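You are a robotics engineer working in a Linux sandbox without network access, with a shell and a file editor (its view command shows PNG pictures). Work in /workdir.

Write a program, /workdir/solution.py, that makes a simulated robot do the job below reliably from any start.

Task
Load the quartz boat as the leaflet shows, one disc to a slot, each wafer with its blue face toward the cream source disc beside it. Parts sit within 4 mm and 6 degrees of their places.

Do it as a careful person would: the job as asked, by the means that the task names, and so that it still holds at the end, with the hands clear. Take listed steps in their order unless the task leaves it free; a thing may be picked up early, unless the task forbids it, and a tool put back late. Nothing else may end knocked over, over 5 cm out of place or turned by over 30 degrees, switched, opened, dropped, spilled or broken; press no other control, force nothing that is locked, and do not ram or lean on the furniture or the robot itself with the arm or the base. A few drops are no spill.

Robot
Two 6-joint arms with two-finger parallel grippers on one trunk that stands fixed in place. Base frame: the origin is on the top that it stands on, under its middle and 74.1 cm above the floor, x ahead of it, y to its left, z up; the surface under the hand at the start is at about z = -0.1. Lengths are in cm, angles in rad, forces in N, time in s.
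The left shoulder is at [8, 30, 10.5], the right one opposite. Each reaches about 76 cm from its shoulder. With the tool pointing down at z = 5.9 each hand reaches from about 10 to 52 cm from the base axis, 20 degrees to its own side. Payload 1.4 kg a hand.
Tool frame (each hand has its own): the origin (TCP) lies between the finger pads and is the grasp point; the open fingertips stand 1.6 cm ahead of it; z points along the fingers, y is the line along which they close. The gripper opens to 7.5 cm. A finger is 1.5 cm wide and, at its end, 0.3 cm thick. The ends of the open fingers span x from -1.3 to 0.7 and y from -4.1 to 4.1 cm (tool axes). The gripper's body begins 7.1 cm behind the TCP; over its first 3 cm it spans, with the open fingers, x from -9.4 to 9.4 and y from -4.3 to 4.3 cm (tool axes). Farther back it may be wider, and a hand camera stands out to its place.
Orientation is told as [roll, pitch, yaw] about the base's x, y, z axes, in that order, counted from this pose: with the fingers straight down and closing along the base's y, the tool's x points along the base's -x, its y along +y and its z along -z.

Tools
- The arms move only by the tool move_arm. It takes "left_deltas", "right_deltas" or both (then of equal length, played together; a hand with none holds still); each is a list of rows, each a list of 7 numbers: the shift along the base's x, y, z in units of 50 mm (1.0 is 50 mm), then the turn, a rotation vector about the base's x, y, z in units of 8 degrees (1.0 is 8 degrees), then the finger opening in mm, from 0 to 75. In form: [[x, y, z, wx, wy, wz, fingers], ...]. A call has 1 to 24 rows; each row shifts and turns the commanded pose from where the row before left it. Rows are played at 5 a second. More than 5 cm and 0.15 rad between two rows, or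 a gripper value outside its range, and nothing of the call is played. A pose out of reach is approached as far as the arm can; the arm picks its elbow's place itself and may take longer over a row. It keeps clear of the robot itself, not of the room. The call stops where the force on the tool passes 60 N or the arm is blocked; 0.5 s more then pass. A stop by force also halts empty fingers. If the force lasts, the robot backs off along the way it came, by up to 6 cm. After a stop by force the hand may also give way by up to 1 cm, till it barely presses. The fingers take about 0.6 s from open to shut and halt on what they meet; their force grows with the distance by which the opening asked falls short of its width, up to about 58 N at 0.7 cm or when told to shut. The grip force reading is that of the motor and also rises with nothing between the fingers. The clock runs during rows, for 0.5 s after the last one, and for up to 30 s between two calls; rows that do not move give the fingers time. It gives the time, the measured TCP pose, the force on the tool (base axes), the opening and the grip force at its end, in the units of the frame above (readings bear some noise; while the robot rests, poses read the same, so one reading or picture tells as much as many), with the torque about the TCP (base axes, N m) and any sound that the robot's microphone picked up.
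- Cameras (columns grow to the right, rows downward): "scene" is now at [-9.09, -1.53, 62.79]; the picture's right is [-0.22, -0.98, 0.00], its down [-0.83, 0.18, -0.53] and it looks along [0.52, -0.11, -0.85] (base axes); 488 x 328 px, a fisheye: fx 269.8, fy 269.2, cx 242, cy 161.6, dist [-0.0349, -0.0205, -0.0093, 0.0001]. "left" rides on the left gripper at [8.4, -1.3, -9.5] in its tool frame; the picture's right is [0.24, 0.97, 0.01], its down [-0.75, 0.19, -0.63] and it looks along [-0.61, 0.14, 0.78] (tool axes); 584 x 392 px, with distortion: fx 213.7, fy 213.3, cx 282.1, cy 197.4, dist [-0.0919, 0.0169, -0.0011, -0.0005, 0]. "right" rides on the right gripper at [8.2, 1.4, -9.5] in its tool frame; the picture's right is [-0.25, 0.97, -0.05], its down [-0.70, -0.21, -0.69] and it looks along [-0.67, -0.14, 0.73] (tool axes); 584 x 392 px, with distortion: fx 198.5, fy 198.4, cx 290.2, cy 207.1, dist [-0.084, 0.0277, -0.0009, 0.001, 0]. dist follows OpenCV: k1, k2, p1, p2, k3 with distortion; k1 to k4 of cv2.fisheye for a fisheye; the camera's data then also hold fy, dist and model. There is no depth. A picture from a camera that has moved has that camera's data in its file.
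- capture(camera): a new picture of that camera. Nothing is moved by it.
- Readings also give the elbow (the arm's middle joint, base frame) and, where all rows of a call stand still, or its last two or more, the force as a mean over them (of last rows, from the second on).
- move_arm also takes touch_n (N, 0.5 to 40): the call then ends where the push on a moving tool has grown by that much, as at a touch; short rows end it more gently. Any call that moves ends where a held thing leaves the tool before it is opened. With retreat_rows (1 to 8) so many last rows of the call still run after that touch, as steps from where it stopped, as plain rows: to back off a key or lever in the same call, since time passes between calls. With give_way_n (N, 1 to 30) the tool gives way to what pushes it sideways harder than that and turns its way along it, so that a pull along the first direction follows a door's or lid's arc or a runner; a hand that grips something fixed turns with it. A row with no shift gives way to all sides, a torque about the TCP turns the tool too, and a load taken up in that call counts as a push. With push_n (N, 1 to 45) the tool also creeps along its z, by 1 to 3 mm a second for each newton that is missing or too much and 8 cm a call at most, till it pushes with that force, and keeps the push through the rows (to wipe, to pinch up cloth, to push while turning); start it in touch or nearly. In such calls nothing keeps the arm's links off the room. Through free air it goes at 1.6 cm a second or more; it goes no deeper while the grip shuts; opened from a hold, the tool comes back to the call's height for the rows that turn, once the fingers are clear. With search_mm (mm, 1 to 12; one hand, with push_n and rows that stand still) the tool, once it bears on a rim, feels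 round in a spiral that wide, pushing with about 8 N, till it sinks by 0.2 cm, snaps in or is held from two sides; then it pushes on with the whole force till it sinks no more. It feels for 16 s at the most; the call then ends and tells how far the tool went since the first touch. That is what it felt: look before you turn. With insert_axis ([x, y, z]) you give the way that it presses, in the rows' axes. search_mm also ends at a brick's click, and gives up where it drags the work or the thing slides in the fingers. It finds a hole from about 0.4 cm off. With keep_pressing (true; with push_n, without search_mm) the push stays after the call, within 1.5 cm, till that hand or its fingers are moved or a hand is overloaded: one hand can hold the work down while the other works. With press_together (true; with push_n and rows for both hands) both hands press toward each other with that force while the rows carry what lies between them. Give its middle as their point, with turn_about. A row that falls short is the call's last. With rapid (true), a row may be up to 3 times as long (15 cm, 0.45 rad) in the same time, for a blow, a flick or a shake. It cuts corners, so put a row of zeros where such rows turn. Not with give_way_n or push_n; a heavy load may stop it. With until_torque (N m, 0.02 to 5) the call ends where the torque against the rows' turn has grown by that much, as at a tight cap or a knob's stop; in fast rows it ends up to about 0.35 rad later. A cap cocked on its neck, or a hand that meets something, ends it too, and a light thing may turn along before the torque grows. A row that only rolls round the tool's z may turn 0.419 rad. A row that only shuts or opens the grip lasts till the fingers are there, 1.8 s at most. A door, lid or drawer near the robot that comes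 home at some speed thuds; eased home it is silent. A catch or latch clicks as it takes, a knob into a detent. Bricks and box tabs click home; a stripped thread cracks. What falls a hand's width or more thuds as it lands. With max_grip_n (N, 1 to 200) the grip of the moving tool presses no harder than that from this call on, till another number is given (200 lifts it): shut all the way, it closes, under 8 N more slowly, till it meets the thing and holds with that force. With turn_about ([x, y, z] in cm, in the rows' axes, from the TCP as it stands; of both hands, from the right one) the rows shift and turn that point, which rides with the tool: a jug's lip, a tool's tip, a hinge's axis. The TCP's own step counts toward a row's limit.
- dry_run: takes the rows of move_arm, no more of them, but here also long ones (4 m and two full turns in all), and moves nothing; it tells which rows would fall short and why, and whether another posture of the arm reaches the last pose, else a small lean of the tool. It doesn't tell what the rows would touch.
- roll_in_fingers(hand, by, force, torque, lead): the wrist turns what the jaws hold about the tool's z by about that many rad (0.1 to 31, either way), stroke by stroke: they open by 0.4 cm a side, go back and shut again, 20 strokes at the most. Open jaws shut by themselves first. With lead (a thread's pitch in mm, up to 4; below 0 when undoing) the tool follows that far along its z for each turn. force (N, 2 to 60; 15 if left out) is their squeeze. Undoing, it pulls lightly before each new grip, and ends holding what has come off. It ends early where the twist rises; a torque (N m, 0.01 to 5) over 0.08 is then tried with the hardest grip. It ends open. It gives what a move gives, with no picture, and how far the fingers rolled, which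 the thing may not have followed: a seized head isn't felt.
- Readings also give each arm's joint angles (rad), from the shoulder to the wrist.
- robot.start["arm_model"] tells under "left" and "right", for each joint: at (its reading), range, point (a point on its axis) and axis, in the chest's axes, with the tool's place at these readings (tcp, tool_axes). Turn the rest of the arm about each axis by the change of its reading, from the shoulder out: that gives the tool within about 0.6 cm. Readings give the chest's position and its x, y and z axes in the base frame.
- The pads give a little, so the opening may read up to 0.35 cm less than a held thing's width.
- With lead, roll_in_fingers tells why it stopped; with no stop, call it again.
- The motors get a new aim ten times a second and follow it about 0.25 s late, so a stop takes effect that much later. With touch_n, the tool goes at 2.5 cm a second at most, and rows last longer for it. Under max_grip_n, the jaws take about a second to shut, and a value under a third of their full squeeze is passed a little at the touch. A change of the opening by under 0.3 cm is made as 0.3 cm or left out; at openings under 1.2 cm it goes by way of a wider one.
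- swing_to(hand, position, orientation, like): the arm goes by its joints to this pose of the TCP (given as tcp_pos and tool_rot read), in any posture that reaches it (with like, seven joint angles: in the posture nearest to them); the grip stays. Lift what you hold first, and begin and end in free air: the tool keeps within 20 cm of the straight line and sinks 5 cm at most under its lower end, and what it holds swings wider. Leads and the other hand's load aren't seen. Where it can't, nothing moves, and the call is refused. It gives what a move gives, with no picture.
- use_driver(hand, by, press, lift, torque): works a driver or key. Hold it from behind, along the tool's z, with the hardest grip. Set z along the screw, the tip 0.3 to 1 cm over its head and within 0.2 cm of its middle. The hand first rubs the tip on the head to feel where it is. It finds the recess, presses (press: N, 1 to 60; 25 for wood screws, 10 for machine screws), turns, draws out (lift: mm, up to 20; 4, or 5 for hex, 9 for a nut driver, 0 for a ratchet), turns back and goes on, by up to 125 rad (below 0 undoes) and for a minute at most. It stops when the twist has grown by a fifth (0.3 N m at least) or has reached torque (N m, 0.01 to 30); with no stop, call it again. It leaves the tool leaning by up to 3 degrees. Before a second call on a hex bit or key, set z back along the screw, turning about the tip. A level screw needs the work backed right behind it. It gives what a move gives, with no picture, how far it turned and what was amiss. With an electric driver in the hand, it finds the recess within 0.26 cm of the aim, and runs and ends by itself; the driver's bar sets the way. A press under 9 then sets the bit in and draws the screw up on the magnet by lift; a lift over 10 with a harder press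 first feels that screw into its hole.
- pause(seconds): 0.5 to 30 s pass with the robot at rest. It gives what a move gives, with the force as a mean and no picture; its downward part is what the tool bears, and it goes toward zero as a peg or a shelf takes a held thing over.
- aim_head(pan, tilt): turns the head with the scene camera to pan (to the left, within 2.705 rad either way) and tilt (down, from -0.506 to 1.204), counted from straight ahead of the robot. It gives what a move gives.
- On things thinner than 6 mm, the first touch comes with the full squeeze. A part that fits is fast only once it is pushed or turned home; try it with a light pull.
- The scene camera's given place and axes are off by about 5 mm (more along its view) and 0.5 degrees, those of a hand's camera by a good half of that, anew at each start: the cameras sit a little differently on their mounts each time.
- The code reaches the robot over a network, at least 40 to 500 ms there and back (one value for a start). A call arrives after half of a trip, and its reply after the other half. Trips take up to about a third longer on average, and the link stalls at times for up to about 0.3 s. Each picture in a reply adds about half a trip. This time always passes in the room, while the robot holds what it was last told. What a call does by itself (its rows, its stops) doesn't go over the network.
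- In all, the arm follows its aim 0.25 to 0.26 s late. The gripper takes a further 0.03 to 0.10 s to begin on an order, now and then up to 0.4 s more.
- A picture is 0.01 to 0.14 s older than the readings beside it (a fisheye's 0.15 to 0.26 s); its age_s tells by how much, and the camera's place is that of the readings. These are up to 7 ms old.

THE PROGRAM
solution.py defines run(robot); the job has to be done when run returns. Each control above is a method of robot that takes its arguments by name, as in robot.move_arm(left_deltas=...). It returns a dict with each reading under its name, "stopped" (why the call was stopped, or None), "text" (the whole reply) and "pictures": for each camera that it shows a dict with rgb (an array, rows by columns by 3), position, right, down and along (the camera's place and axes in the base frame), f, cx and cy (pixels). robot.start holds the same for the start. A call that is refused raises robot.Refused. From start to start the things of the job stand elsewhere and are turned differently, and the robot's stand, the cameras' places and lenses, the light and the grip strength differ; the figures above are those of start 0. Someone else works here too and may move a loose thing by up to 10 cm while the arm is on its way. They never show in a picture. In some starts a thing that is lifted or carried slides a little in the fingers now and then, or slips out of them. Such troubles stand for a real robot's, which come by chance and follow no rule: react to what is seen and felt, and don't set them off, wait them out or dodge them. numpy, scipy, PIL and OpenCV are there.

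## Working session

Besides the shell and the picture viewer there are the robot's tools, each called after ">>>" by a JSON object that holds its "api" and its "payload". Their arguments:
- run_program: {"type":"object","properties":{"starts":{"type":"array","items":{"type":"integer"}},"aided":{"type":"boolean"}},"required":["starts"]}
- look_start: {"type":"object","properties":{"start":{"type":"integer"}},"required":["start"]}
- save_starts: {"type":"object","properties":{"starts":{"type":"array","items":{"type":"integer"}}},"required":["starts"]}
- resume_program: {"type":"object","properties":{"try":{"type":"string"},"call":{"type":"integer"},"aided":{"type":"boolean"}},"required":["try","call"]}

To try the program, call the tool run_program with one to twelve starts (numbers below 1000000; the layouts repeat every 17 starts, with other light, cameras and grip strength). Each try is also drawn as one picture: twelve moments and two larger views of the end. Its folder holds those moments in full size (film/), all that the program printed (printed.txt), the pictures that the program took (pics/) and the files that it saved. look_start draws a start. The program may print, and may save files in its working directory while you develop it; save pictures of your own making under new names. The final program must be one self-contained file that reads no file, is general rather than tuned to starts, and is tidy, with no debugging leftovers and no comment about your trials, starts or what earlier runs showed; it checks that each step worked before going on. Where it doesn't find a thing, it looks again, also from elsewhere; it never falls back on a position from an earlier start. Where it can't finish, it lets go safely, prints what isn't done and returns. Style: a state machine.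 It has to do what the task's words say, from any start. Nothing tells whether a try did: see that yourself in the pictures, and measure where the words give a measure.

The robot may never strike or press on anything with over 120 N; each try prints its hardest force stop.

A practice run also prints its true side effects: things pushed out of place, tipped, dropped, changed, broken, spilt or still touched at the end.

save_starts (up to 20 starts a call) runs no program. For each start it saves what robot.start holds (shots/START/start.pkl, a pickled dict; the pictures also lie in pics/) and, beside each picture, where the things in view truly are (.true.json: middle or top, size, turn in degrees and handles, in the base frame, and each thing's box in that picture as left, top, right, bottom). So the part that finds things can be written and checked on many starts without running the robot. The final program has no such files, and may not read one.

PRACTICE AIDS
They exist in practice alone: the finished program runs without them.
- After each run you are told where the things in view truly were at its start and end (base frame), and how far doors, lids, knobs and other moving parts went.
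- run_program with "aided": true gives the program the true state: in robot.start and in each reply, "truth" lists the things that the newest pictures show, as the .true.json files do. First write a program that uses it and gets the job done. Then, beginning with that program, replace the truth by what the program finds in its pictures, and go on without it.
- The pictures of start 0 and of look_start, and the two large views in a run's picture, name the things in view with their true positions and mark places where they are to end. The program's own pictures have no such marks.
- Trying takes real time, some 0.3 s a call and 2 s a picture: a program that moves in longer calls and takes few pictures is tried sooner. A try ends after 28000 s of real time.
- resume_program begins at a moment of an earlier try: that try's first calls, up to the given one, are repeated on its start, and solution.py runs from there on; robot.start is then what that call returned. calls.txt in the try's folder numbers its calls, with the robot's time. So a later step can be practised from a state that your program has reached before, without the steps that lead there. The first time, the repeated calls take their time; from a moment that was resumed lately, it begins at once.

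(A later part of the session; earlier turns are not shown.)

```bash
cd /workdir && cat src/f_bench.py src/g_plan.py
```

```text
# ---------------------------------------------------------------- the work place

class Bench:
    """All that is known of the work place, and the ways to find out more."""
    RACK_NOISE = np.repeat([0.0015, 0.015], 3)
    DISC_NOISE = np.repeat([0.004, 0.02], 3)
    FINGER_NOISE = np.repeat([0.005, 0.05], 3)
    # How far a rack may be shoved, a disc may slide in the fingers, and a disc may stand off its seat.
    SHOVE = np.array([0.5, 0.5, 0.04])
    SLIDE = np.array([0.003, 0.06, 0.003, 0.3, 0.0, 0.3])
    SLACK = np.array([0.08, 0.02, 0.015, 0.1, 0.04, 0.04])

    def __init__(self, robot):
        self.robot, self.belief = robot, Belief()
        self.hands = [Hand(robot, self.belief, name, (6.0, y, 10.5)) for name, y in (("left", 30.0), ("right", -30.0))]
        self.boat = Rack("boat", [None] * len(LEAFLET_SLOTS), stand=PLATE)
        self.cassettes = [Rack("blue cassette", [SOURCE] * 5, BLUISH), Rack("white cassette", [WAFER] * 6)]
        self.racks, self.leaflet = [self.boat, *self.cassettes], Leaflet()
        self.belief.reset("scale", 0.98, [0.04])
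        self.belief.reset("table", 0.0, [0.8])

    @property
    def scale(self):
        return self.belief["scale"][0]

    @property
    def table(self):
        return self.belief["table"][0]

    def other(self, hand):
        return self.hands[hand is self.hands[0]]

    def frame(self, thing):
        x, y, yaw = self.belief[thing.name]
        return hinge(2, yaw, (x, y, self.table + self.scale * (FOOT + thing.stand)))

    def nominal(self, frame):
        return pose(frame[:3, :3], frame[:3, 3] / self.scale)

    def seat(self, rack, slot, disc):
        seat = rack.seat(slot, disc)
        return self.frame(rack) @ pose(seat[:3, :3], seat[:3, 3] * self.scale)

    # ---- free space

    def room(self, points):
        """Distance from points to the things, to the head's pole and to the bounds of the work space."""
        x, y, z = np.moveaxis(points, -1, 0)
        places = np.array([self.belief[rack.name][:2] for rack in self.racks])
        gaps = [z - self.table, np.hypot(x + 0.14 * z, y) - 5.5, places[:, 0].max() + 22 - x,
                max(47, places[:, 1].max() + 22) - y, y - min(-47, places[:, 1].min() - 22)]
        for rack in self.racks:
            x, y, z = np.moveaxis(carry(invert(self.frame(rack)), points), -1, 0) / self.scale
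            along, handle = abs(x) - rack.end, 4.5 if rack is self.boat else 0.6
            gaps.append(self.scale * box_distance(along - handle, abs(y) - 5.6, z + 1.3))
            gaps.append(self.scale * box_distance(along + 1.2, np.hypot(y, z) - RADIUS))
        board = self.leaflet
        x, y, z = np.moveaxis(carry(invert(self.frame(board)), points), -1, 0)
        gaps.append(box_distance(abs(x) - board.end, 0.94 * (board.slope * z - y), z - board.height) - 1.0)
        return np.min(gaps, 0)

    def shape(self, hand, postures, laden):
        """Centres and radii of balls around an arm and, if laden, around the disc that it holds."""
        centres, radii = hand.arm.balls(postures), hand.arm.RADII
        if laden and hand.disc:
            rim = carry(hand.arm.tool(postures) @ hand.held(), ring(RADIUS * self.scale - 0.5, 14))
            return np.concatenate([centres, rim], -2), np.r_[radii, np.full(14, 0.7)]
        return centres, radii

    def clearance(self, hand, postures, others=Hand.REST, laden=False, tips=True):
        """Least gap around an arm in these postures, while the other arm has its own."""
        centres, radii = self.shape(hand, postures, laden)
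        if not tips:
            centres, radii = centres[..., :Arm.TIPS, :], radii[:Arm.TIPS]
        rivals = self.shape(self.other(hand), others, laden)
        bases = np.array([each.arm.base * (1, 1, 0.4) for each in self.hands]), np.full(2, 6.0)
        upper, rest = (centres[..., :5, :], radii[:5]), (centres[..., 3:, :], radii[3:])
        gripper = centres[..., 11:, :], radii[11:]
        return np.min([(self.room(rest[0]) - rest[1]).min(-1), ball_gap(rest, rivals),
                       ball_gap(gripper, bases), ball_gap(gripper, upper)], 0)

    def headroom(self, hand, postures):
        """How far an arm and its disc stay above the top of a rack, wherever that may have been put."""
        centres, radii = self.shape(hand, postures, laden=True)
        return (centres[..., 5:, 2] - radii[5:]).min(-1) - self.table - self.scale * (FOOT + RADIUS)

    # ---- looking

    def find_things(self):
        """Find the racks and the leaflet roughly with the scene camera; those that do not show are returned."""
        things, views = [self.boat, self.leaflet, *self.cassettes], []
        for pan in (0.55, -0.55, 0.0):
            self.robot.aim_head(pan=pan, tilt=0.98)
            view = View(self.robot.capture(camera="scene")["pictures"]["scene"])
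            views.append(view.without([carry(invert(view.frame), body)
                                       for hand in self.hands for body in hand.bodies()], 2))
        table, missing = TableMap(views, self.table, self.scale), []
        for thing in things:
            places = list(itertools.product((17.0, 42.0), np.arange(-50.0, 51, 25)))
            yaws = np.radians(np.arange(-180, 0, 10))
            if thing is self.leaflet:
                places = carry(self.frame(self.boat), [(-10, 18, 0), (10, 18, 0)])[:, :2]
                yaws = self.belief[self.boat.name][2] + np.radians(np.arange(-40, 41, 10))
            likeness, *place = table.find(thing, places, yaws)
            if likeness > 0.45:
                self.belief.reset(thing.name, place, [1.0, 1.0, 0.035] if thing is self.boat else [1.3, 1.3, 0.12])
                table.erase(thing, np.array(place[:2]), place[2])
            elif thing is self.boat:
                return things
            else:
                missing.append(thing)
        return missing

    def look(self, hand):
        """A picture from a hand's camera, less its fingers and the other arm."""
        fingers = [carry(invert(hand.mount()), piece) for piece in Fingers(hand.width()).pieces()]
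        other = [carry(invert(hand.camera()), body) for body in self.other(hand).bodies()]
        return hand.look().without(fingers, 3).without(other, 2)

    def sight(self, view, shape, model, noise, least_support, jump=None):
        """Fit a shape to a picture where the model expects it, or where a jump has put it, and learn from the fit."""
        guess, slopes, spread = self.belief.expect(model, noise)
        fit = near = locate(view, shape, guess, spread)
        if jump and near.merit < 0.8 * near.count:
            key, sigma = jump
            effect = slopes[:, self.belief.spans[key]] * sigma
            far = locate(view, shape, guess, spread + effect @ effect.T)
            fit = far if far.merit > near.merit + 8 else near
        if fit.support < least_support or fit.count < 20:
            return None
        if fit is not near:
            self.belief.loosen(*jump)
        self.belief.learn(model, noise, fit.frame, fit.spread)
        return fit

    def sight_fingers(self, hand, view):
        return self.sight(View(view.picture), Fingers(hand.width()), lambda: invert(hand.mount()),
                          self.FINGER_NOISE, 0.6)

    def sight_rack(self, hand, view, rack):
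        rims = np.vstack([ring(RADIUS * self.scale, 24) + side * EX for side in (-0.2, 0.2)])
        view = view.without([carry(invert(hand.camera()) @ holder.tool() @ holder.held(), rims)
                             for holder in self.hands if holder.disc], 4)
        self.belief.loosen(rack.name, 0.01 * self.SHOVE)
        fit = self.sight(view, rack, lambda: self.nominal(invert(hand.camera()) @ self.frame(rack)),
                         self.RACK_NOISE, 0.55, (rack.name, self.SHOVE))
        for slot in rack.filled() if fit else ():
            rack.discs[slot].lean += fit.leans[slot]
        return fit

    def sight_disc(self, hand, view, holder, rack=None):
        """Measure with a hand's camera how a disc lies in its own fingers or in the other hand's."""
        def frame():
            return holder.tool() @ holder.held()

        shape = DiscAtRack(holder.disc, rack, self.nominal(invert(self.frame(rack)) @ frame())) if rack else holder.disc
        self.belief.loosen((holder.name, "grip"), 0.1 * self.SLIDE + [0.002, 0, 0.002, 0, 0, 0])
        return self.sight(view, shape, lambda: self.nominal(invert(hand.camera()) @ frame()),
                          self.DISC_NOISE, 0.55, ((holder.name, "grip"), self.SLIDE))

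    def examine(self, fit, slot, disc):
        """How well a picture of a rack bears out a disc in a slot, the spin that it shows, and that spin's weight."""
        seat = fit.shape.seat(slot, disc)
        own = locate(fit.view, DiscAtRack(disc, fit.shape, seat, slot), fit.frame @ seat, np.diag(self.SLACK ** 2))
        return own.support, disc.spin + disc.facing * untwist(invert(own.guess) @ own.frame)[0], 1 / own.spread[0, 0]

    @staticmethod
    def face_colour(fit, slot):
        """The side from which a picture shows a slot's disc and its colour as a share of white, if it shows."""
        view, rack, eye = fit.view, fit.shape, invert(fit.frame)[:3, 3]
        face = np.vstack([ring(radius, 48) for radius in (3.6, 4.0, 4.4)])
        points = face[face[:, 2] > -1] + rack.slot_x[slot] * EX
        pixels = view.project(carry(fit.frame, points))
        seen = rack.in_sight(eye, points, slot) & view.shows(pixels) & (abs(unit(eye - points)[:, 0]) > 0.25)
        if seen.sum() >= 4:
            white = np.percentile(view.colour[::4, ::4], 90, (0, 1))
            yield int(np.sign(eye[0] - points[0, 0])), np.median(view.sample(view.colour, pixels[seen]), 0) / white

    def recognise(self, fits, rack, slot):
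        """The disc that several pictures of a rack show in a slot, or None."""
        faces = [face for fit in fits for face in self.face_colour(fit, slot)]
        if not faces:
            raise Trouble(f"slot {slot + 1} of the {rack.name} is out of sight")
        blueness, side = max(((blue - red) / (blue + red + 0.1), side) for side, (red, _, blue) in faces)
        light = np.median([colour.mean() for _, colour in faces]) > 0.36
        disc = Disc(WAFER, side) if blueness > 0.21 else Disc(SOURCE if light else BAFFLE)
        disc.lean = rack.discs[slot].lean if rack.discs[slot] else 0.0
        support, spin, weight = np.array([self.examine(fit, slot, disc) for fit in fits]).T
        disc.spin = np.average(spin, weights=weight) if disc.kind == WAFER else 0.0
        return disc if np.median(support) > 0.55 else None
# ---------------------------------------------------------------- planning

# A grasp is one of STEPS places around a disc's rim, with the tool's y along or against the disc's x.
STEPS = 72
GRASP_STEP, GRASP_SIDE = np.tile(np.arange(STEPS), 2), np.repeat([1, -1], STEPS)
BACK_OFF = pose(shift=-5.5 * EZ)
LIFT = 3.0


def grasp_poses(disc, scale):
    """The tool's pose in the disc's frame for each grasp."""
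    angle = GRASP_STEP * 2 * np.pi / STEPS
    reach = (disc.radius(angle) * scale - BITE)[:, None] * EZ
    return hinge(0, angle) @ hinge(2, -GRASP_SIDE * np.pi / 2, reach) @ pose(TOOL_DOWN)


def unease(margin, gap):
    """Cost of a posture that keeps this far from the joints' ends and from things."""
    return np.where((margin > 0.08) & (gap > 1.6),
                    10 * np.maximum(0.4 - margin, 0) ** 2 + 0.4 * np.maximum(2.8 - gap, 0), np.inf)


def way_out(rack_frame, centre, bearing, roll):
    """Motions in a slot's plane that lift its disc and draw it clear of its neighbours."""
    share = np.linspace(0, 1, 4)
    far = 12.0 * np.array([0, np.sin(bearing), np.cos(bearing)])
    home = pose(rack_frame[:3, :3], centre)
    return home @ hinge(0, roll * share, np.linspace(LIFT * EZ, far, 4)) @ invert(home)


class Planner:
    """Chooses viewpoints, grasps, hand-overs and the ways between them."""
    WAYS = np.radians(list(itertools.product((0, -20, 20, -40, 40, -60, 60), (0, -15, 15, -30, 30))))

    def __init__(self, bench):
        self.bench, self.meetings, self.dice = bench, {}, np.random.default_rng(1)

    def go(self, hand, goal, opening=None):
        """Move an arm to a posture by a free way."""
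        hand.travel(self.route(hand, goal), 0.08 if hand.disc else 0.12, opening)

    def rest(self, hand):
        if norm(hand.posture() - Hand.REST) > 0.2:
            self.go(hand, Hand.REST)

    def go_alone(self, hand, goal, opening=None):
        self.rest(self.bench.other(hand))
        self.go(hand, goal, opening)

    def route(self, hand, goal):
        bench, start, others = self.bench, hand.posture(), self.bench.other(hand).posture()

        def gaps(postures):
            return np.stack([bench.clearance(hand, postures, others, laden=True), bench.headroom(hand, postures) + 2], -1)

        def free(first, last, berth):
            line = np.linspace(first, last, 20)
            need = np.minimum(berth, (at_ends + 5 * abs(line[..., None, :] - ends).max(-1, keepdims=True)).min(-2))
            solved, margin = hand.arm.solve(hand.arm.tool(line))
            return ((gaps(line) > need).all(-1) & (abs(solved - line).max(-1) < 0.01) & (margin > -0.05)).all(0)

        ends = np.array([start, goal])
        at_ends = gaps(ends) - (0.4, 1.5)
        for berth in (4.5, 3.0, 1.5):
            if free(start, goal, berth):
                return [goal]
            vias = start + self.dice.uniform(-0.1, 1.1, (300, 1)) * (goal - start)
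            vias += self.dice.uniform(0, 1, (300, 1)) * (Hand.REST - vias) * (0, 1, 1, 1, 0.5, 0.5)
            vias = np.clip(vias + self.dice.normal(0, 0.2, vias.shape), Arm.LOW + 0.15, Arm.HIGH - 0.15)
            vias = vias[gaps(vias).min(-1) > berth][:120]
            firsts, lasts = vias[free(start, vias, berth)], vias[free(vias, goal, berth)]
            length = (norm(firsts - start)[:, None] + 1.2 * norm(firsts[:, None] - lasts) + norm(lasts - goal))
            for i, j in zip(*np.unravel_index(np.argsort(length, None)[:200], length.shape)):
                if free(firsts[i], lasts[j], berth):
                    return [firsts[i], lasts[j], goal]
        raise Trouble(f"no free way for the {hand.name} arm")

    def viewpoints(self, hand, target, size, berth):
        """Postures in which the hand's camera has a target beside its fingers: cost, posture and bearing."""
        around, down, roll, lean, beyond = np.array(list(itertools.product(
            np.radians(np.arange(0, 360, 15)), np.radians([15, 28, 40, 52, 64]),
            np.radians(np.arange(-90, 91, 30)), (0.15, 0.3, 0.42), (14, 17, 21, 28)))).T
        eyes = target @ hinge(2, around) @ hinge(1, down) @ pose(TOOL_DOWN, (beyond + 0.8 * size)[:, None] * EZ)
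        tools = eyes @ hinge(2, roll + np.pi) @ hinge(1, lean) @ pose(shift=-hand.mount()[:3, 3])
        postures, margin = hand.arm.solve(tools)
        good = np.flatnonzero(margin > 0.12)
        good = good[self.bench.headroom(hand, postures[good]) > 1.0]
        good = good[self.bench.clearance(hand, postures[good], laden=True) > berth]
        cost = np.maximum(0.3 - margin, 0) + 0.03 * abs(beyond - 17) + 0.05 * abs(roll) + abs(lean - 0.3)
        cost += self.dice.uniform(0, 0.1, len(cost))
        return cost[good], postures[good], unit(carry(invert(target), eyes[good, :3, 3]))

    def watchpoint(self, hand, disc_frame, others):
        """The posture from which a hand best sees the face of a disc that the other arm takes through its postures."""
        bench = self.bench
        costs, postures, bearings = self.viewpoints(hand, disc_frame, RADIUS, 3.5)
        gap = np.min([bench.clearance(hand, postures, posture, laden=True) for posture in others], 0)
        eyes = carry(hand.arm.tool(postures), hand.mount()[:3, 3])
        sight_lines = np.linspace(eyes, disc_frame[:3, 3], 8, axis=1)[:, :6], np.linspace(1, 4, 6)
        aside = ball_gap(sight_lines, bench.shape(bench.other(hand), others[0], laden=False))
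        costs += 4 * np.maximum(0.75 - abs(bearings[:, 0]), 0) + 0.3 * np.maximum(1 - aside, 0)
        if not (gap > 3.5).any():
            raise Trouble(f"the {hand.name} hand has no place to watch from")
        return postures[np.where(gap > 3.5, costs, np.inf).argmin()]

    def bare_spot(self, hand):
        """Postures over and at a free spot of the table, where the hand's disc touches down as flat as it can."""
        bench = self.bench
        tools = hand.arm.tool(self.dice.uniform(Arm.LOW, Arm.HIGH, (20000, 6)))
        discs = tools @ hand.held()
        rims = carry(discs, ring(RADIUS * bench.scale, 24))
        down = pose(shift=(bench.table + 0.2 - rims[..., 2].min(1))[:, None] * EZ) @ tools
        postures, margin = hand.arm.solve(np.array([shifted(down, 10 * EZ), down]))
        spots = discs[:, :3, 3] * (1, 1, 0) + (bench.table + 8) * EZ
        fine = (margin > 0.15).all(0) & (bench.clearance(hand, postures) > 1.0).all(0) & (bench.room(spots) > 7.9)
        if not fine.any():
            raise Trouble("no free spot on the table")
        return postures[:, (abs(discs[:, 2, 0]) + fine).argmax()]

    def ports(self, hand, rack, slot, disc):
        """Cost of each grasp on a disc in a slot, and the best way out with it."""
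        bench = self.bench
        seat = bench.seat(rack, slot, disc)
        tools = seat @ grasp_poses(disc, bench.scale)
        postures, margin = hand.arm.solve(tools)
        costs = unease(margin, bench.clearance(hand, postures, tips=False))
        camera_height = unit(carry(tools, hand.mount()[:3, 3]) - seat[:3, 3])[:, 2]
        costs += 4 * np.maximum(0.55 - camera_height, 0) ** 2 + np.where(tools[:, 2, 2] < -0.4, 0, np.inf)
        motions = np.array([way_out(bench.frame(rack), seat[:3, 3], *way) for way in self.WAYS])
        ways = np.zeros((len(tools), 2))
        for grasp in np.flatnonzero(np.isfinite(costs)):
            postures, margin = hand.arm.solve(motions @ tools[grasp])
            extra = 0.4 * unease(margin, bench.clearance(hand, postures, tips=False)).max(1) + 0.1 * norm(self.WAYS)
            costs[grasp] += extra.min()
            ways[grasp] = self.WAYS[extra.argmin()]
        return costs, ways

    @staticmethod
    def meeting_key(left, right):
        """The right hand's grasp as counted from the left hand's."""
        apart = GRASP_SIDE[left] * (GRASP_STEP[right] - GRASP_STEP[left]) % STEPS
        return apart + STEPS * (GRASP_SIDE[left] != GRASP_SIDE[right])

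    def plan_meetings(self):
        """For each pair of grasps, the easiest postures in which both hands have the disc."""
        bench, grasps = self.bench, grasp_poses(Disc(SOURCE), self.bench.scale)
        centres = np.array(list(itertools.product((24, 30, 36), (-8, 0, 8), (23, 29, 35))))
        options = []
        for yaw, tilt in itertools.product(np.radians(np.arange(0, 360, 30)), np.radians([0, -35, 35, -70, 70])):
            tools = (hinge(2, yaw, centres) @ hinge(1, tilt))[:, None] @ grasps
            costs, postures = [], []
            for hand in bench.hands:
                joints, margin = hand.arm.solve(np.array([tools, tools @ BACK_OFF]))
                gap, good = np.zeros(margin.shape[1:]), margin.min(0) > 0.12
                gap[good] = (bench.room(hand.arm.balls(joints[:, good])) - Arm.RADII)[..., 3:].min((0, 2))
                costs.append(unease(margin.min(0) - 0.1, gap - 2.5))
                postures.append(joints[0])
            both = costs[0][:, :STEPS, None] + costs[1][:, None] + 0.1 * abs(tilt)
            place, left, right = np.nonzero(np.isfinite(both))
            options.append(np.c_[self.meeting_key(left, right), both[place, left, right],
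                                 postures[0][place, left], postures[1][place, right]].astype(np.float32))
        options = np.vstack(options)
        options = options[np.argsort(options[:, 1], kind="stable")]
        self.meetings = {}
        for key in range(2 * STEPS):
            best = options[options[:, 0] == key][:150].astype(float)
            gap = bench.clearance(bench.hands[0], best[:, 2:8], best[:, 8:], tips=False)
            costs = 1.5 + best[:, 1] + unease(1.0, gap)
            if np.isfinite(costs).any():
                self.meetings[key] = costs.min(), best[costs.argmin(), 2:].reshape(2, 6)


class Errand:
    """What it costs to bring a disc into a slot, from each grasp of either hand."""

    def __init__(self, planner, rack, slot, wanted):
        self.rack, self.slot, self.wanted = rack, slot, wanted
        left, right = hands = planner.bench.hands
        self.ports = {hand: planner.ports(hand, rack, slot, wanted) for hand in hands}
        self.direct = {hand: costs if wanted.kind == WAFER else np.full(len(costs), costs.min())
                       for hand, (costs, _) in self.ports.items()}
        grasps = np.arange(2 * STEPS)
        passing = np.array([planner.meetings.get(key, [np.inf])[0] for key in grasps])
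        passing = passing[planner.meeting_key(grasps[:, None], grasps)]
        self.passing, self.to_go = {left: passing, right: passing.T}, dict(self.direct)
        for giver, taker in [(left, right), (right, left)] * 3:
            self.to_go[giver] = np.minimum(self.direct[giver], (self.passing[giver] + self.to_go[taker]).min(1))

    def next_grasp(self, giver, taker):
        """The grasp with which the other hand should take over, or None if the disc can go straight in."""
        costs = self.passing[giver][giver.grasp] + self.to_go[taker]
        return None if self.direct[giver][giver.grasp] <= costs.min() else int(costs.argmin())


def wanted_disc(slot):
    """The disc that the leaflet shows in a slot of the boat."""
    kind = LEAFLET_SLOTS[slot]
    return Disc(kind, -1 if kind == WAFER and LEAFLET_SLOTS[slot - 1] == SOURCE else 1)


def as_wanted(slot, disc):
    wanted = wanted_disc(slot)
    return (disc is not None and (disc.kind, disc.facing) == (wanted.kind, wanted.facing)
            and max(abs(disc.spin), abs(disc.lean)) < np.radians(4.0))
```

```bash
cd /workdir && cat src/h_job.py; cat dev/wrap.py dev/build.sh dev/rep.py
```

```text
# ---------------------------------------------------------------- the job

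State = enum.Enum("State", "RISE LOCATE SURVEY IDENTIFY CHOOSE PICK CARRY HAND_OVER PLACE INSPECT "
                           "RECOVER LAY_DOWN FINISH DONE")


def misfit(hand, goal, ahead):
    """How far a spot ahead of the TCP is off its goal: across the fingers' plane, and within it."""
    step = untwist(invert(hand.tool()) @ goal)
    x, y, z = step[3:] + np.cross(step[:3], ahead * EZ)
    return np.array([abs(y) + 3.5 * norm(step[[0, 2]]), np.hypot(x, z) + 2 * abs(step[1])])


class Job:
    """The state machine: each state's method does its step, checks it and names the next state."""
    PATIENCE = 7

    def __init__(self, robot):
        self.bench = Bench(robot)
        self.planner = Planner(self.bench)
        self.hand, self.source, self.errand, self.trouble = self.bench.hands[0], None, None, None
        self.setbacks = self.most_done = 0
        self.located = False

    def run(self):
        state = State.RISE
        while state is not State.DONE:
            try:
                state = getattr(self, state.name.lower())()
            except (Trouble, self.bench.robot.Refused) as trouble:
                print(f"Setback in {state.name}: {trouble}")
                self.trouble = trouble
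                state = {State.LAY_DOWN: State.FINISH, State.FINISH: State.DONE}.get(state, State.RECOVER)

    # ---- getting to know the work place

    def rise(self):
        """Lift both arms out of the scene camera's way."""
        for hand in self.bench.hands:
            start = hand.posture()
            lifted = np.r_[start[0], max(start[1] - 0.25, Hand.REST[1]), start[2:]]
            hand.travel([lifted, np.r_[start[0], Hand.REST[1:]], Hand.REST], opening=WIDE)
        return State.LOCATE

    def locate(self):
        """Find the things, with the arms turned elsewhere if they may hide one."""
        bench = self.bench
        missing = set(bench.find_things())
        for swing in (0.7, -0.5):
            if missing:
                for hand, side in zip(bench.hands, (1, -1)):
                    hand.travel([Hand.REST + (side * swing, 0, 0, 0, 0, 0)])
                missing &= set(bench.find_things())
                for hand in bench.hands:
                    hand.travel([Hand.REST])
        if missing:
            raise Trouble("not found: " + ", ".join(thing.name for thing in missing))
        self.located = True
        return State.SURVEY

    def survey(self):
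        """Let each hand see its fingers and the boat from unlike postures, which tells the arm's errors."""
        bench, boat = self.bench, self.bench.boat
        for hand in bench.hands:
            visited, boat_seen, fingers_seen = [], 0, 0
            while not hand.surveyed:
                costs, postures, bearings = self.planner.viewpoints(hand, bench.frame(boat), boat.end,
                                                                    5.0 if boat_seen else 7.0)
                if len(visited) == boat_seen + 3 or len(visited) == 10 or not len(costs):
                    hand.forget_errors()
                    raise Trouble(f"the {hand.name} hand does not make out the boat")
                costs += np.maximum(abs(bearings[:, 0]) - 0.4, 0)
                if visited:
                    costs -= np.minimum(norm(postures[:, None] - visited).min(1), 1.2)
                visited.append(postures[costs.argmin()])
                self.planner.go_alone(hand, visited[-1], None if hand.disc else WIDE)
                view = bench.look(hand)
                fingers_seen += bool(bench.sight_disc(hand, view, hand) if hand.disc else bench.sight_fingers(hand, view))
                boat_seen += bool(bench.sight_rack(hand, view, boat))
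                hand.surveyed = boat_seen >= 6 and fingers_seen >= 2
        return State.IDENTIFY

    def identify(self):
        """See which disc stands in which slot, and which way round."""
        bench = self.bench
        for _ in range(2):
            for rack in bench.racks:
                self.take_stock(rack)
            discs = [disc for rack in bench.racks for disc in rack.discs] + [self.hand.disc]
            if sorted(disc.kind for disc in discs if disc) == sorted(LEAFLET_SLOTS):
                break
        else:
            print("The discs in the racks are not all that the leaflet shows.")
        self.planner.plan_meetings()
        return State.CHOOSE

    def take_stock(self, rack):
        slant = 0.75 if rack is self.bench.boat else 0.6
        fits = [self.view_rack(rack, side) for side in (0.0, -slant, slant)]
        rack.discs = [self.bench.recognise(fits, rack, slot) for slot in range(len(rack.discs))]

    def view_rack(self, rack, side):
        """Look at a rack from above, leaning this far toward its x, with the hand that does it best."""
        bench, options, visited = self.bench, [], []
        for hand in bench.hands:
            costs, postures, bearings = self.planner.viewpoints(hand, bench.frame(rack), rack.end, 3.5)
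            costs += 3 * abs(bearings[:, 0] - side) + 0.5 * abs(bearings[:, 2] - 0.7) + 0.3 * bool(hand.disc)
            options += zip(costs, itertools.repeat(hand), postures)
        for _, hand, posture in sorted(options, key=lambda option: option[0]):
            if len(visited) < 3 and all(norm(posture - other) > 0.6 for other in visited):
                visited.append(posture)
                self.planner.go_alone(hand, posture, None if hand.disc else NARROW)
                fit = bench.sight_rack(hand, bench.look(hand), rack)
                if fit:
                    return fit
        raise Trouble(f"the {rack.name} is not where it was")

    # ---- moving the discs

    def open_slots(self):
        return [slot for slot, disc in enumerate(self.bench.boat.discs) if not as_wanted(slot, disc)]

    def choose(self):
        """Settle the next disc, its slot and its grasp, in the leaflet's order."""
        bench, boat, open_slots = self.bench, self.bench.boat, self.open_slots()
        if len(boat.discs) - len(open_slots) > self.most_done:
            self.most_done, self.setbacks = len(boat.discs) - len(open_slots), 0
        if self.hand.disc:
            return self.choose_for_held()
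        if self.setbacks > self.PATIENCE:
            return State.FINISH
        for kind in LEAFLET_STEPS:
            sources = [(rack, slot) for rack in bench.racks for slot in rack.filled()
                       if rack.discs[slot].kind == kind and (rack is not boat or slot in open_slots)]
            errands = [Errand(self.planner, boat, slot, wanted_disc(slot))
                       for slot in open_slots if sources and LEAFLET_SLOTS[slot] == kind]
            if not errands:
                continue
            ports = [[self.planner.ports(hand, rack, slot, rack.discs[slot])[0] for hand in bench.hands]
                     for rack, slot in sources]
            costs = np.array(ports)[:, None] + [[errand.to_go[hand] for hand in bench.hands] for errand in errands]
            costs[[[boat.discs[errand.slot] is not None and source != (boat, errand.slot) for errand in errands]
                   for source in sources]] = np.inf
            costs += self.setbacks * self.planner.dice.uniform(0, 0.3, costs.shape)
            for i, j in zip(*linear_sum_assignment(np.minimum(costs.min((2, 3)), 1e3))):
                if np.isfinite(costs[i, j]).any():
                    k, grasp = np.unravel_index(costs[i, j].argmin(), costs.shape[2:])
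                    self.source, self.errand, self.hand = sources[i], errands[j], bench.hands[k]
                    self.hand.grasp = int(grasp)
                    return State.PICK
            raise Trouble(f"no {kind} can be brought to its slot")
        return State.INSPECT

    def choose_for_held(self):
        """Find the disc in hand its slot in the boat or, where that keeps failing, one in a cassette."""
        bench, hand = self.bench, self.hand
        in_boat = [(bench.boat, slot, wanted_disc(slot)) for slot, kind in enumerate(LEAFLET_SLOTS)
                   if kind == hand.disc.kind and self.setbacks <= self.PATIENCE]
        aside = [(rack, slot, Disc(hand.disc.kind, facing))
                 for rack in bench.cassettes for slot in range(len(rack.discs)) for facing in (1, -1)]
        for places in (in_boat, aside):
            errands = [Errand(self.planner, rack, slot, disc) for rack, slot, disc in places if not rack.discs[slot]]
            costs = [errand.to_go[hand][hand.grasp] for errand in errands]
            if np.isfinite(costs).any():
                self.errand = errands[np.argmin(costs + self.setbacks * self.planner.dice.uniform(0, 0.5, len(costs)))]
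                return State.CARRY
        raise Trouble(f"no slot within reach for the {hand.disc.kind}")

    def pick(self):
        """Straddle the disc's rim, grip it and draw it out in its own plane."""
        bench, hand, (rack, slot) = self.bench, self.hand, self.source
        disc = rack.discs[slot]
        way = self.planner.ports(hand, rack, slot, disc)[1][hand.grasp]
        on_rim = grasp_poses(disc, bench.scale)[hand.grasp]

        def grasp():
            return bench.seat(rack, slot, disc) @ on_rim

        def path():
            return way_out(bench.frame(rack), bench.seat(rack, slot, disc)[:3, 3], *way) @ grasp()

        def check():
            if not bench.sight_rack(hand, bench.look(hand), rack):
                raise Trouble(f"the {rack.name} is not where it was")

        self.planner.go_alone(hand, hand.arm.solve(path()[1])[0], NARROW)
        check()
        hand.way_out = lambda: path()[:2]
        self.line_up(hand, lambda: shifted(grasp(), 1.5 * EZ) @ pose(shift=-1.5 * EZ), check, 1.0, (0.2, 0.4))
        self.line_up(hand, grasp, check, 1.0, (0.12, 0.2))
        hand.take(disc, invert(on_rim))
        rack.discs[slot], hand.way_out = None, path
        hand.nudge(path()[0], 0.3)
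        self.holds(hand, rack)
        self.withdraw(hand)
        if not self.holds(hand, rack):
            raise Trouble(f"the {disc.kind} does not show in the {hand.name} hand")
        return State.CARRY

    def carry(self):
        straight = self.errand.next_grasp(self.hand, self.bench.other(self.hand)) is None
        return State.PLACE if straight else State.HAND_OVER

    def hand_over(self):
        """Pass the disc to the other hand, which turns it round or brings it within reach of its slot."""
        bench, giver = self.bench, self.hand
        taker, disc = bench.other(giver), giver.disc
        taker.grasp = self.errand.next_grasp(giver, taker)
        postures = self.planner.meetings[self.planner.meeting_key(*(hand.grasp for hand in bench.hands))][1]
        on_rim = grasp_poses(disc, bench.scale)[taker.grasp]

        def grasp():
            return giver.tool() @ giver.held() @ on_rim

        def check():
            if not bench.sight_disc(taker, bench.look(taker), giver):
                raise Misfit(f"the {taker.name} hand does not see the {disc.kind} that it is to take")

        self.planner.go_alone(giver, postures[bench.hands.index(giver)])
        self.holds(giver)
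        self.planner.go(taker, taker.arm.solve(grasp() @ BACK_OFF)[0], ROOMY)
        taker.way_out = lambda: np.array([grasp() @ BACK_OFF])
        self.line_up(taker, lambda: grasp() @ pose(shift=-3.0 * EZ), check, 1.0, (0.4, 0.5))
        self.line_up(taker, grasp, check, 1.0, (0.12, 0.2))
        taker.take(disc, invert(on_rim))
        if not self.holds(taker):
            taker.release(ROOMY)
            raise Misfit(f"the {taker.name} hand has missed the {disc.kind}")
        self.hand, taker.way_out, clear = taker, None, giver.tool() @ BACK_OFF
        giver.way_out = lambda: np.array([clear])
        giver.release(ROOMY)
        self.withdraw(giver)
        if not self.holds(taker):
            raise Misfit(f"the {disc.kind} does not show in the {taker.name} hand")
        return State.CARRY

    def place(self):
        """Lower the disc into its grooves, seen edge on by its own hand and face on by the other."""
        bench, hand, errand = self.bench, self.hand, self.errand
        rack, slot, disc, watcher = errand.rack, errand.slot, hand.disc, bench.other(hand)
        costs, ways = errand.ports[hand]
        if disc.kind != WAFER:
            hand.grasp = int(costs.argmin())
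            hand.hold = invert(grasp_poses(disc, bench.scale)[hand.grasp])

        def seat():
            return bench.seat(rack, slot, errand.wanted)

        def above(height):
            return lambda: shifted(seat(), height * EZ) @ invert(hand.held())

        def path():
            return way_out(bench.frame(rack), seat()[:3, 3], *ways[hand.grasp]) @ above(0.0)()

        def check(witnesses=(hand,)):
            rack_seen = disc_seen = False
            for viewer in (hand, watcher):
                view = bench.look(viewer)
                rack_seen |= bool(bench.sight_rack(viewer, view, rack)) and viewer in witnesses
                disc_seen |= bool(bench.sight_disc(viewer, view, hand, rack))
            if not rack_seen:
                raise Trouble(f"the {rack.name} is not where it was")
            if not disc_seen:
                raise Trouble(f"the {disc.kind} does not show in the {hand.name} hand")

        postures = hand.arm.solve(np.array([above(0.0)(), *path()]))[0]
        self.planner.go_alone(hand, postures[-1])
        self.planner.go(watcher, self.planner.watchpoint(watcher, shifted(seat(), 2 * EZ), postures), NARROW)
        check(bench.hands)
        hand.way_out = path
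        hand.travel(hand.arm.solve(path()[-2::-1])[0], 0.05)
        self.line_up(hand, above(1.6), check, 5.5, (0.11, 0.25))
        self.line_up(hand, above(0.6), check, 5.5, (0.14, 0.2))
        self.line_up(hand, above(0.1), check, 5.5, (0.16, 0.2))
        hand.release(NARROW)
        rack.discs[slot], hand.way_out = errand.wanted, lambda: path()[:3]
        hand.nudge(shifted(hand.tool(), 1.5 * EZ) @ pose(shift=-2.0 * EZ), 0.5)
        fits = [bench.sight_rack(hand, bench.look(hand), rack)]
        self.withdraw(hand)
        fits.append(bench.sight_rack(watcher, bench.look(watcher), rack))
        if not any(fit and bench.examine(fit, slot, errand.wanted)[0] > 0.55 for fit in fits):
            raise Trouble(f"the {disc.kind} does not show in its slot")
        return State.CHOOSE

    def line_up(self, hand, goal, check, ahead, allowed):
        """Move toward goal() and look, till the pictures show the hand there; never push on what holds it up."""
        for _ in range(6):
            for gain in (1.0, 0.8, 0.8):
                if (misfit(hand, goal(), ahead) < 0.75 * np.array(allowed)).all() or hand.held_up():
                    break
                hand.nudge(goal(), gain=gain)
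            check()
            if (misfit(hand, goal(), ahead) < allowed).all():
                return
            if hand.held_up():
                break
        raise Misfit(f"the {hand.name} hand does not line up")

    def holds(self, hand, rack=None):
        return bool(self.bench.sight_disc(hand, self.bench.look(hand), hand, rack))

    @staticmethod
    def withdraw(hand):
        """Go the rest of the way out of a rack or a hand-over."""
        if hand.way_out:
            path = hand.way_out()
            to_go = norm((np.array([hand.tool(), *path]) - path[-1])[:, :3, 3])
            path = path[to_go[1:] <= max(to_go[0] - 0.5, 0)]
            hand.nudge(path[0], 0.5)
            if len(path) > 1:
                hand.travel(hand.arm.solve(path[1:])[0], 0.05)
            hand.way_out = None

    # ---- ending, and getting over setbacks

    def inspect(self):
        """Look the boat over from both ends; what is amiss is taken up again."""
        expected = self.open_slots()
        self.take_stock(self.bench.boat)
        if self.open_slots() != expected:
            raise Trouble("the boat is not loaded as it was thought to be")
        return State.FINISH

    def recover(self):
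        """Get clear, make sure of what the hand holds, and start over from as far back as is needed."""
        bench, self.setbacks = self.bench, self.setbacks + 1
        if self.setbacks > self.PATIENCE + 2 * bool(self.hand.disc):
            return State.LAY_DOWN
        if not self.located:
            return State.RISE
        for hand in (bench.other(self.hand), self.hand):
            if hand.disc and hand is not self.hand or not hand.disc and hand.opening < NARROW:
                hand.release(NARROW)
            self.withdraw(hand)
            self.planner.rest(hand)
        if self.hand.disc and not self.still_holds(self.hand):
            print(f"The {self.hand.disc.kind} is no longer in the {self.hand.name} hand.")
            self.hand.disc = None
        elif isinstance(self.trouble, Misfit) and self.setbacks % 2:
            return State.CHOOSE
        if self.setbacks == 4:
            for hand in bench.hands:
                hand.forget_errors()
        return State.LOCATE

    def still_holds(self, hand):
        """Look for the disc against several backgrounds."""
        sightings = 0
        for tilt in (0.9, 0.45, 0.0):
            hand.travel([Hand.REST + (0, 0, 0, tilt, 0, 0)])
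            sightings += self.holds(hand)
        return sightings > 0

    def lay_down(self):
        """Set a disc that no slot would take down on the table."""
        for hand in self.bench.hands:
            self.withdraw(hand)
        if self.hand.disc:
            over, down = self.planner.bare_spot(self.hand)
            self.planner.go_alone(self.hand, over)
            self.hand.nudge(self.hand.arm.tool(down), 0.5)
            self.hand.release(ROOMY)
            self.hand.nudge(self.hand.tool() @ pose(shift=-2.5 * EZ), 0.2)
            self.hand.travel([over])
        return State.FINISH

    def finish(self):
        for slot in self.open_slots():
            print(f"Not done: slot {slot + 1} of the boat does not hold its {LEAFLET_SLOTS[slot]} as the leaflet shows.")
        if not self.open_slots():
            print("The boat is loaded as the leaflet shows.")
        for hand in self.bench.hands if self.located else ():
            self.planner.rest(hand)
        return State.DONE


def run(robot):
    Job(robot).run()

# ================= development wrapper
import pickle as _pk, time as _time, traceback as _tb
np.set_printoptions(suppress=True,linewidth=250,precision=2)
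_L=[];_F=[];_R=None;_DEG=np.repeat([57.3,1],3)
def log(*a): _L.append(f'{len(_R.log)-1} '+' '.join(str(x) for x in a))
class _Rec:
    def __init__(s,robot):
        s._r=robot;s.start=robot.start;s.Refused=robot.Refused;s.log=[('start',{},s._slim(robot.start))]
    def _slim(s,o):
        o=dict(o);o['pictures']={k:{a:b for a,b in p.items() if a!='rgb'} for k,p in o.get('pictures',{}).items()};return o
    def __getattr__(s,n):
        def f(**kw):
            o=getattr(s._r,n)(**kw);s.log.append((n,kw,s._slim(o)))
            for p in o.get('pictures',{}).values(): p['call']=len(s.log)-1
            odd=[(k,o[k]) for k in o if k not in s.start and k not in('taken','truth') and 'allow a turn' not in k and 'mean force' not in k]
            if o.get('stopped') or odd: log('!!',o.get('stopped'),odd)
            return o
        return f
_locate=locate;_quiet=[0]
def locate(view,shape,guess,spread):
    f=_locate(view,shape,guess,spread);d=untwist(invert(guess)@f.frame);sh=getattr(shape,'disc',shape);nm=getattr(sh,'name',getattr(sh,'kind','fingers'));c=view.picture.get('call')
    if not _quiet[0]: log('  fit',_R.log[c][1].get('camera',' ')[0],nm,f.count,f'{f.support:.2f} m {f.merit:.0f} chi {np.sqrt(d@np.linalg.solve(spread,d)):.1f}',d*_DEG,*(('sd',np.sqrt(np.diag(f.spread))[[0,4,5]]*[57.3,1,1]) if nm in THICKNESS else ()))
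    def dump(s): return {k:(dump(v) if k in('disc','rack') else [x and dump(x) for x in v] if k=='discs' else v) for k,v in s.__dict__.items() if k not in('bars','spots')}
    _F.append(dict(call=c,name=nm,frame=f.frame,marks=getattr(f,'marks',None),met=getattr(f,'met',None),guesses=[guess],spread=spread,support=f.support,count=f.count,post=f.spread,merit=f.merit,exam=_quiet[0],
       hidden=np.packbits(view.hidden>.5),shape=dump(shape)))
    return f
_examine=Bench.examine;_recognise=Bench.recognise;_E=[]
def _ex(s,fit,slot,disc):
    _quiet[0]+=1;r=_examine(s,fit,slot,disc);_quiet[0]-=1;_E.append(f'{r[0]:.2f}'+(f'/{np.degrees(r[1]):.1f}' if disc.kind==WAFER else ''))
    if not _quiet[0]: log('  exam',_E.pop())
    return r
def _rec(s,fits,rack,slot):
    _quiet[0]+=1;_E.clear()
    try: d=_recognise(s,fits,rack,slot)
    finally: _quiet[0]-=1
    log('  rec',rack.name[:4],slot,d and (d.kind[0],d.facing),*_E,*[f'{sd}:{c.mean():.2f}/{(c[2]-c[0])/(c[2]+c[0]+.1):.2f}' for f in fits for sd,c in s.face_colour(f,slot)]);return d
Bench.examine=_ex;Bench.recognise=_rec
_misfit=misfit
def misfit(hand,goal,ahead):
    m=_misfit(hand,goal,ahead);s=untwist(invert(hand.tool())@goal);s[3:]+=np.cross(s[:3],ahead*EZ)
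    line=f'    {hand.name[0]} off {m} {s*_DEG} lag {norm((hand.aim-hand.read_tool())[:3,3]):.2f} F {norm(np.array(hand.reading[hand.name+"_wrist_force"])):.0f}'
    if not _L[-1].endswith(line): log(line)
    return m
def _patch(name):
    g=getattr(Job,name)
    def f(s):
        h=s.hand;log('==',name.upper(),*( (h.name,h.grasp,s.source and (s.source[0].name,s.source[1]),'->',s.errand and s.errand.slot) if h and name in('pick','place','hand_over') else ()))
        r=g(s)
        if s.hand and s.hand.disc: log('   grip',s.bench.belief[s.hand.name,'grip']*_DEG,'w',s.hand.width(),s.hand.reading[s.hand.name+'_grasp_force'])
        if name=='place': log('   leans',np.degrees([d.lean if d else np.nan for d in s.bench.boat.discs]).round(1))
        if name in('locate','identify'): log('   ',{t.name:s.bench.belief[t.name]*[1,1,57.3] for t in s.bench.racks+[s.bench.leaflet] if t.name in s.bench.belief.spans},s.bench.scale,s.bench.table)
        return r
    setattr(Job,name,f)
for _s in State:
    if hasattr(Job,_s.name.lower()): _patch(_s.name.lower())
_print=print
def print(*a,**k):
    _print(*a,**k)
    if _R: log('PRINT',*a)
_run=run
def run(robot):
    global _R
    _R=_Rec(robot);t0=_time.process_time()
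    try: _run(_R)
    except BaseException: log(_tb.format_exc());raise
    finally:
        log('cpu',_time.process_time()-t0)
        _pk.dump(_R.log,open('log.pkl','wb'));_pk.dump(_F,open('fits.pkl','wb'));open('log.txt','w').write('\n'.join(_L)+'\n')
export OMP_NUM_THREADS=1 OPENBLAS_NUM_THREADS=1
cd /workdir && cat src/*.py dev/wrap.py > solution.py && python -c "import solution" && WRAP=1 python dev/mock.py 7 && echo built
"""compact report of runs"""
exec(open('dev/lib.py').read())
import re
def spin(t):
    a,b=t['size'][:2];h=t['foot_top_z'][1]-t['foot_top_z'][0];x=np.radians(np.arange(-2,40,.1));return np.degrees(x[abs(b*np.cos(x)+a*np.sin(x)-h).argmin()])
for d in sorted(sum((glob.glob(f'runs/{r}') for r in sys.argv[1:]),[])):
    log=pickle.load(open(d+'/log.pkl','rb'));F=pickle.load(open(d+'/fits.pkl','rb'));txt=open(d+'/log.txt').read().split('\n');print(d[5:],end=' ')
    TT=[o['truth'] for n,k,o in log if o.get('truth') and sum(t['name'] in('device wafer','source disc','carbide baffle') for t in o['truth'])==11 and any(t['name']=='quartz boat' for t in o['truth'])]
    if TT:
        T=TT[-1];s=layout(log)['s'];b=[t for t in T if t['name']=='quartz boat'][0];y=np.radians(b['yaw']);B=hinge(2,y,(b['centre'][0]-1.62*s*np.cos(y),b['centre'][1]-1.62*s*np.sin(y),b['foot_top_z'][0]+FOOT*s))
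        D=sorted([(*carry(invert(B),t['centre']),t) for t in T if t['name'] in('device wafer','source disc','carbide baffle')],key=lambda x:x[0])
        e=np.array([(x-(i-5)*PITCH*s,y,z+.135*('wafer' in t['name'])) for i,(x,y,z,t) in enumerate(D)])
        pat=''.join('B' if 'baffle' in t['name'] else 'S' if 'source' in t['name'] else '>' if np.cos(np.radians(t['yaw']-90-b['yaw']))>0 else '<' for *_,t in D)
        print('OK' if pat=='B>S<>S<>S<B' else pat,'err',abs(e).max(0),'tilt',max(abs(t['tilt']-90) for *_,t in D),'spin',[round(float(spin(t))) for *_,t in D if 'wafer' in t['name']],'racktilt',max(t['tilt'] for n,k,o in log for t in o.get('truth') or [] if t['name'] in('quartz boat','transfer cassette')),end=' ')
    st={};cur=None
    for l in txt:
        w=l.split()
        if len(w)>2 and w[1]=='==': st[int(w[0])]=(w[2],w[3] if len(w)>3 else '')
    best={};first={}
    for f in F:
        if f['exam']: continue
        k=(f['call'],f['name']);first.setdefault(k,f)
        if k not in best or f['merit']>best[k]['merit']+8: best[k]=f
    G={};J=[]
    for (c,nm),f in best.items():
        s_,h=st[max(k for k in st if k<c)];cam=log[c][1]['camera'];role=s_[:4].lower()+('' if not h else '.own' if h==cam else '.oth')+('.D' if nm in THICKNESS else '.F' if nm=='fingers' else '')
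        G.setdefault(role,[]).append((round(f['support'],2),c))
        if f is not first[c,nm]: J.append(f'{c}{role[4:]}')
    lag=[(float(m[1]),int(m[2]),int(l.split()[0])) for l in txt for m in [re.search(r'lag (\S+) F (\d+)',l)] if m]
    print('lag',max(lag,default=0),'F',max([x[1] for x in lag],default=0),'calls',len(log))
    print('   low:',' '.join(f'{k} '+','.join(f'{a:.2f}@{b}'[1:] for a,b in sorted(v)[:3] if a<.66) for k,v in G.items() if min(v)[0]<.66),'| jumps:',*J)
    for l in txt:
        if 'PRINT' in l and 'is loaded as' not in l or '!!' in l: print('   ',l[:200])
```

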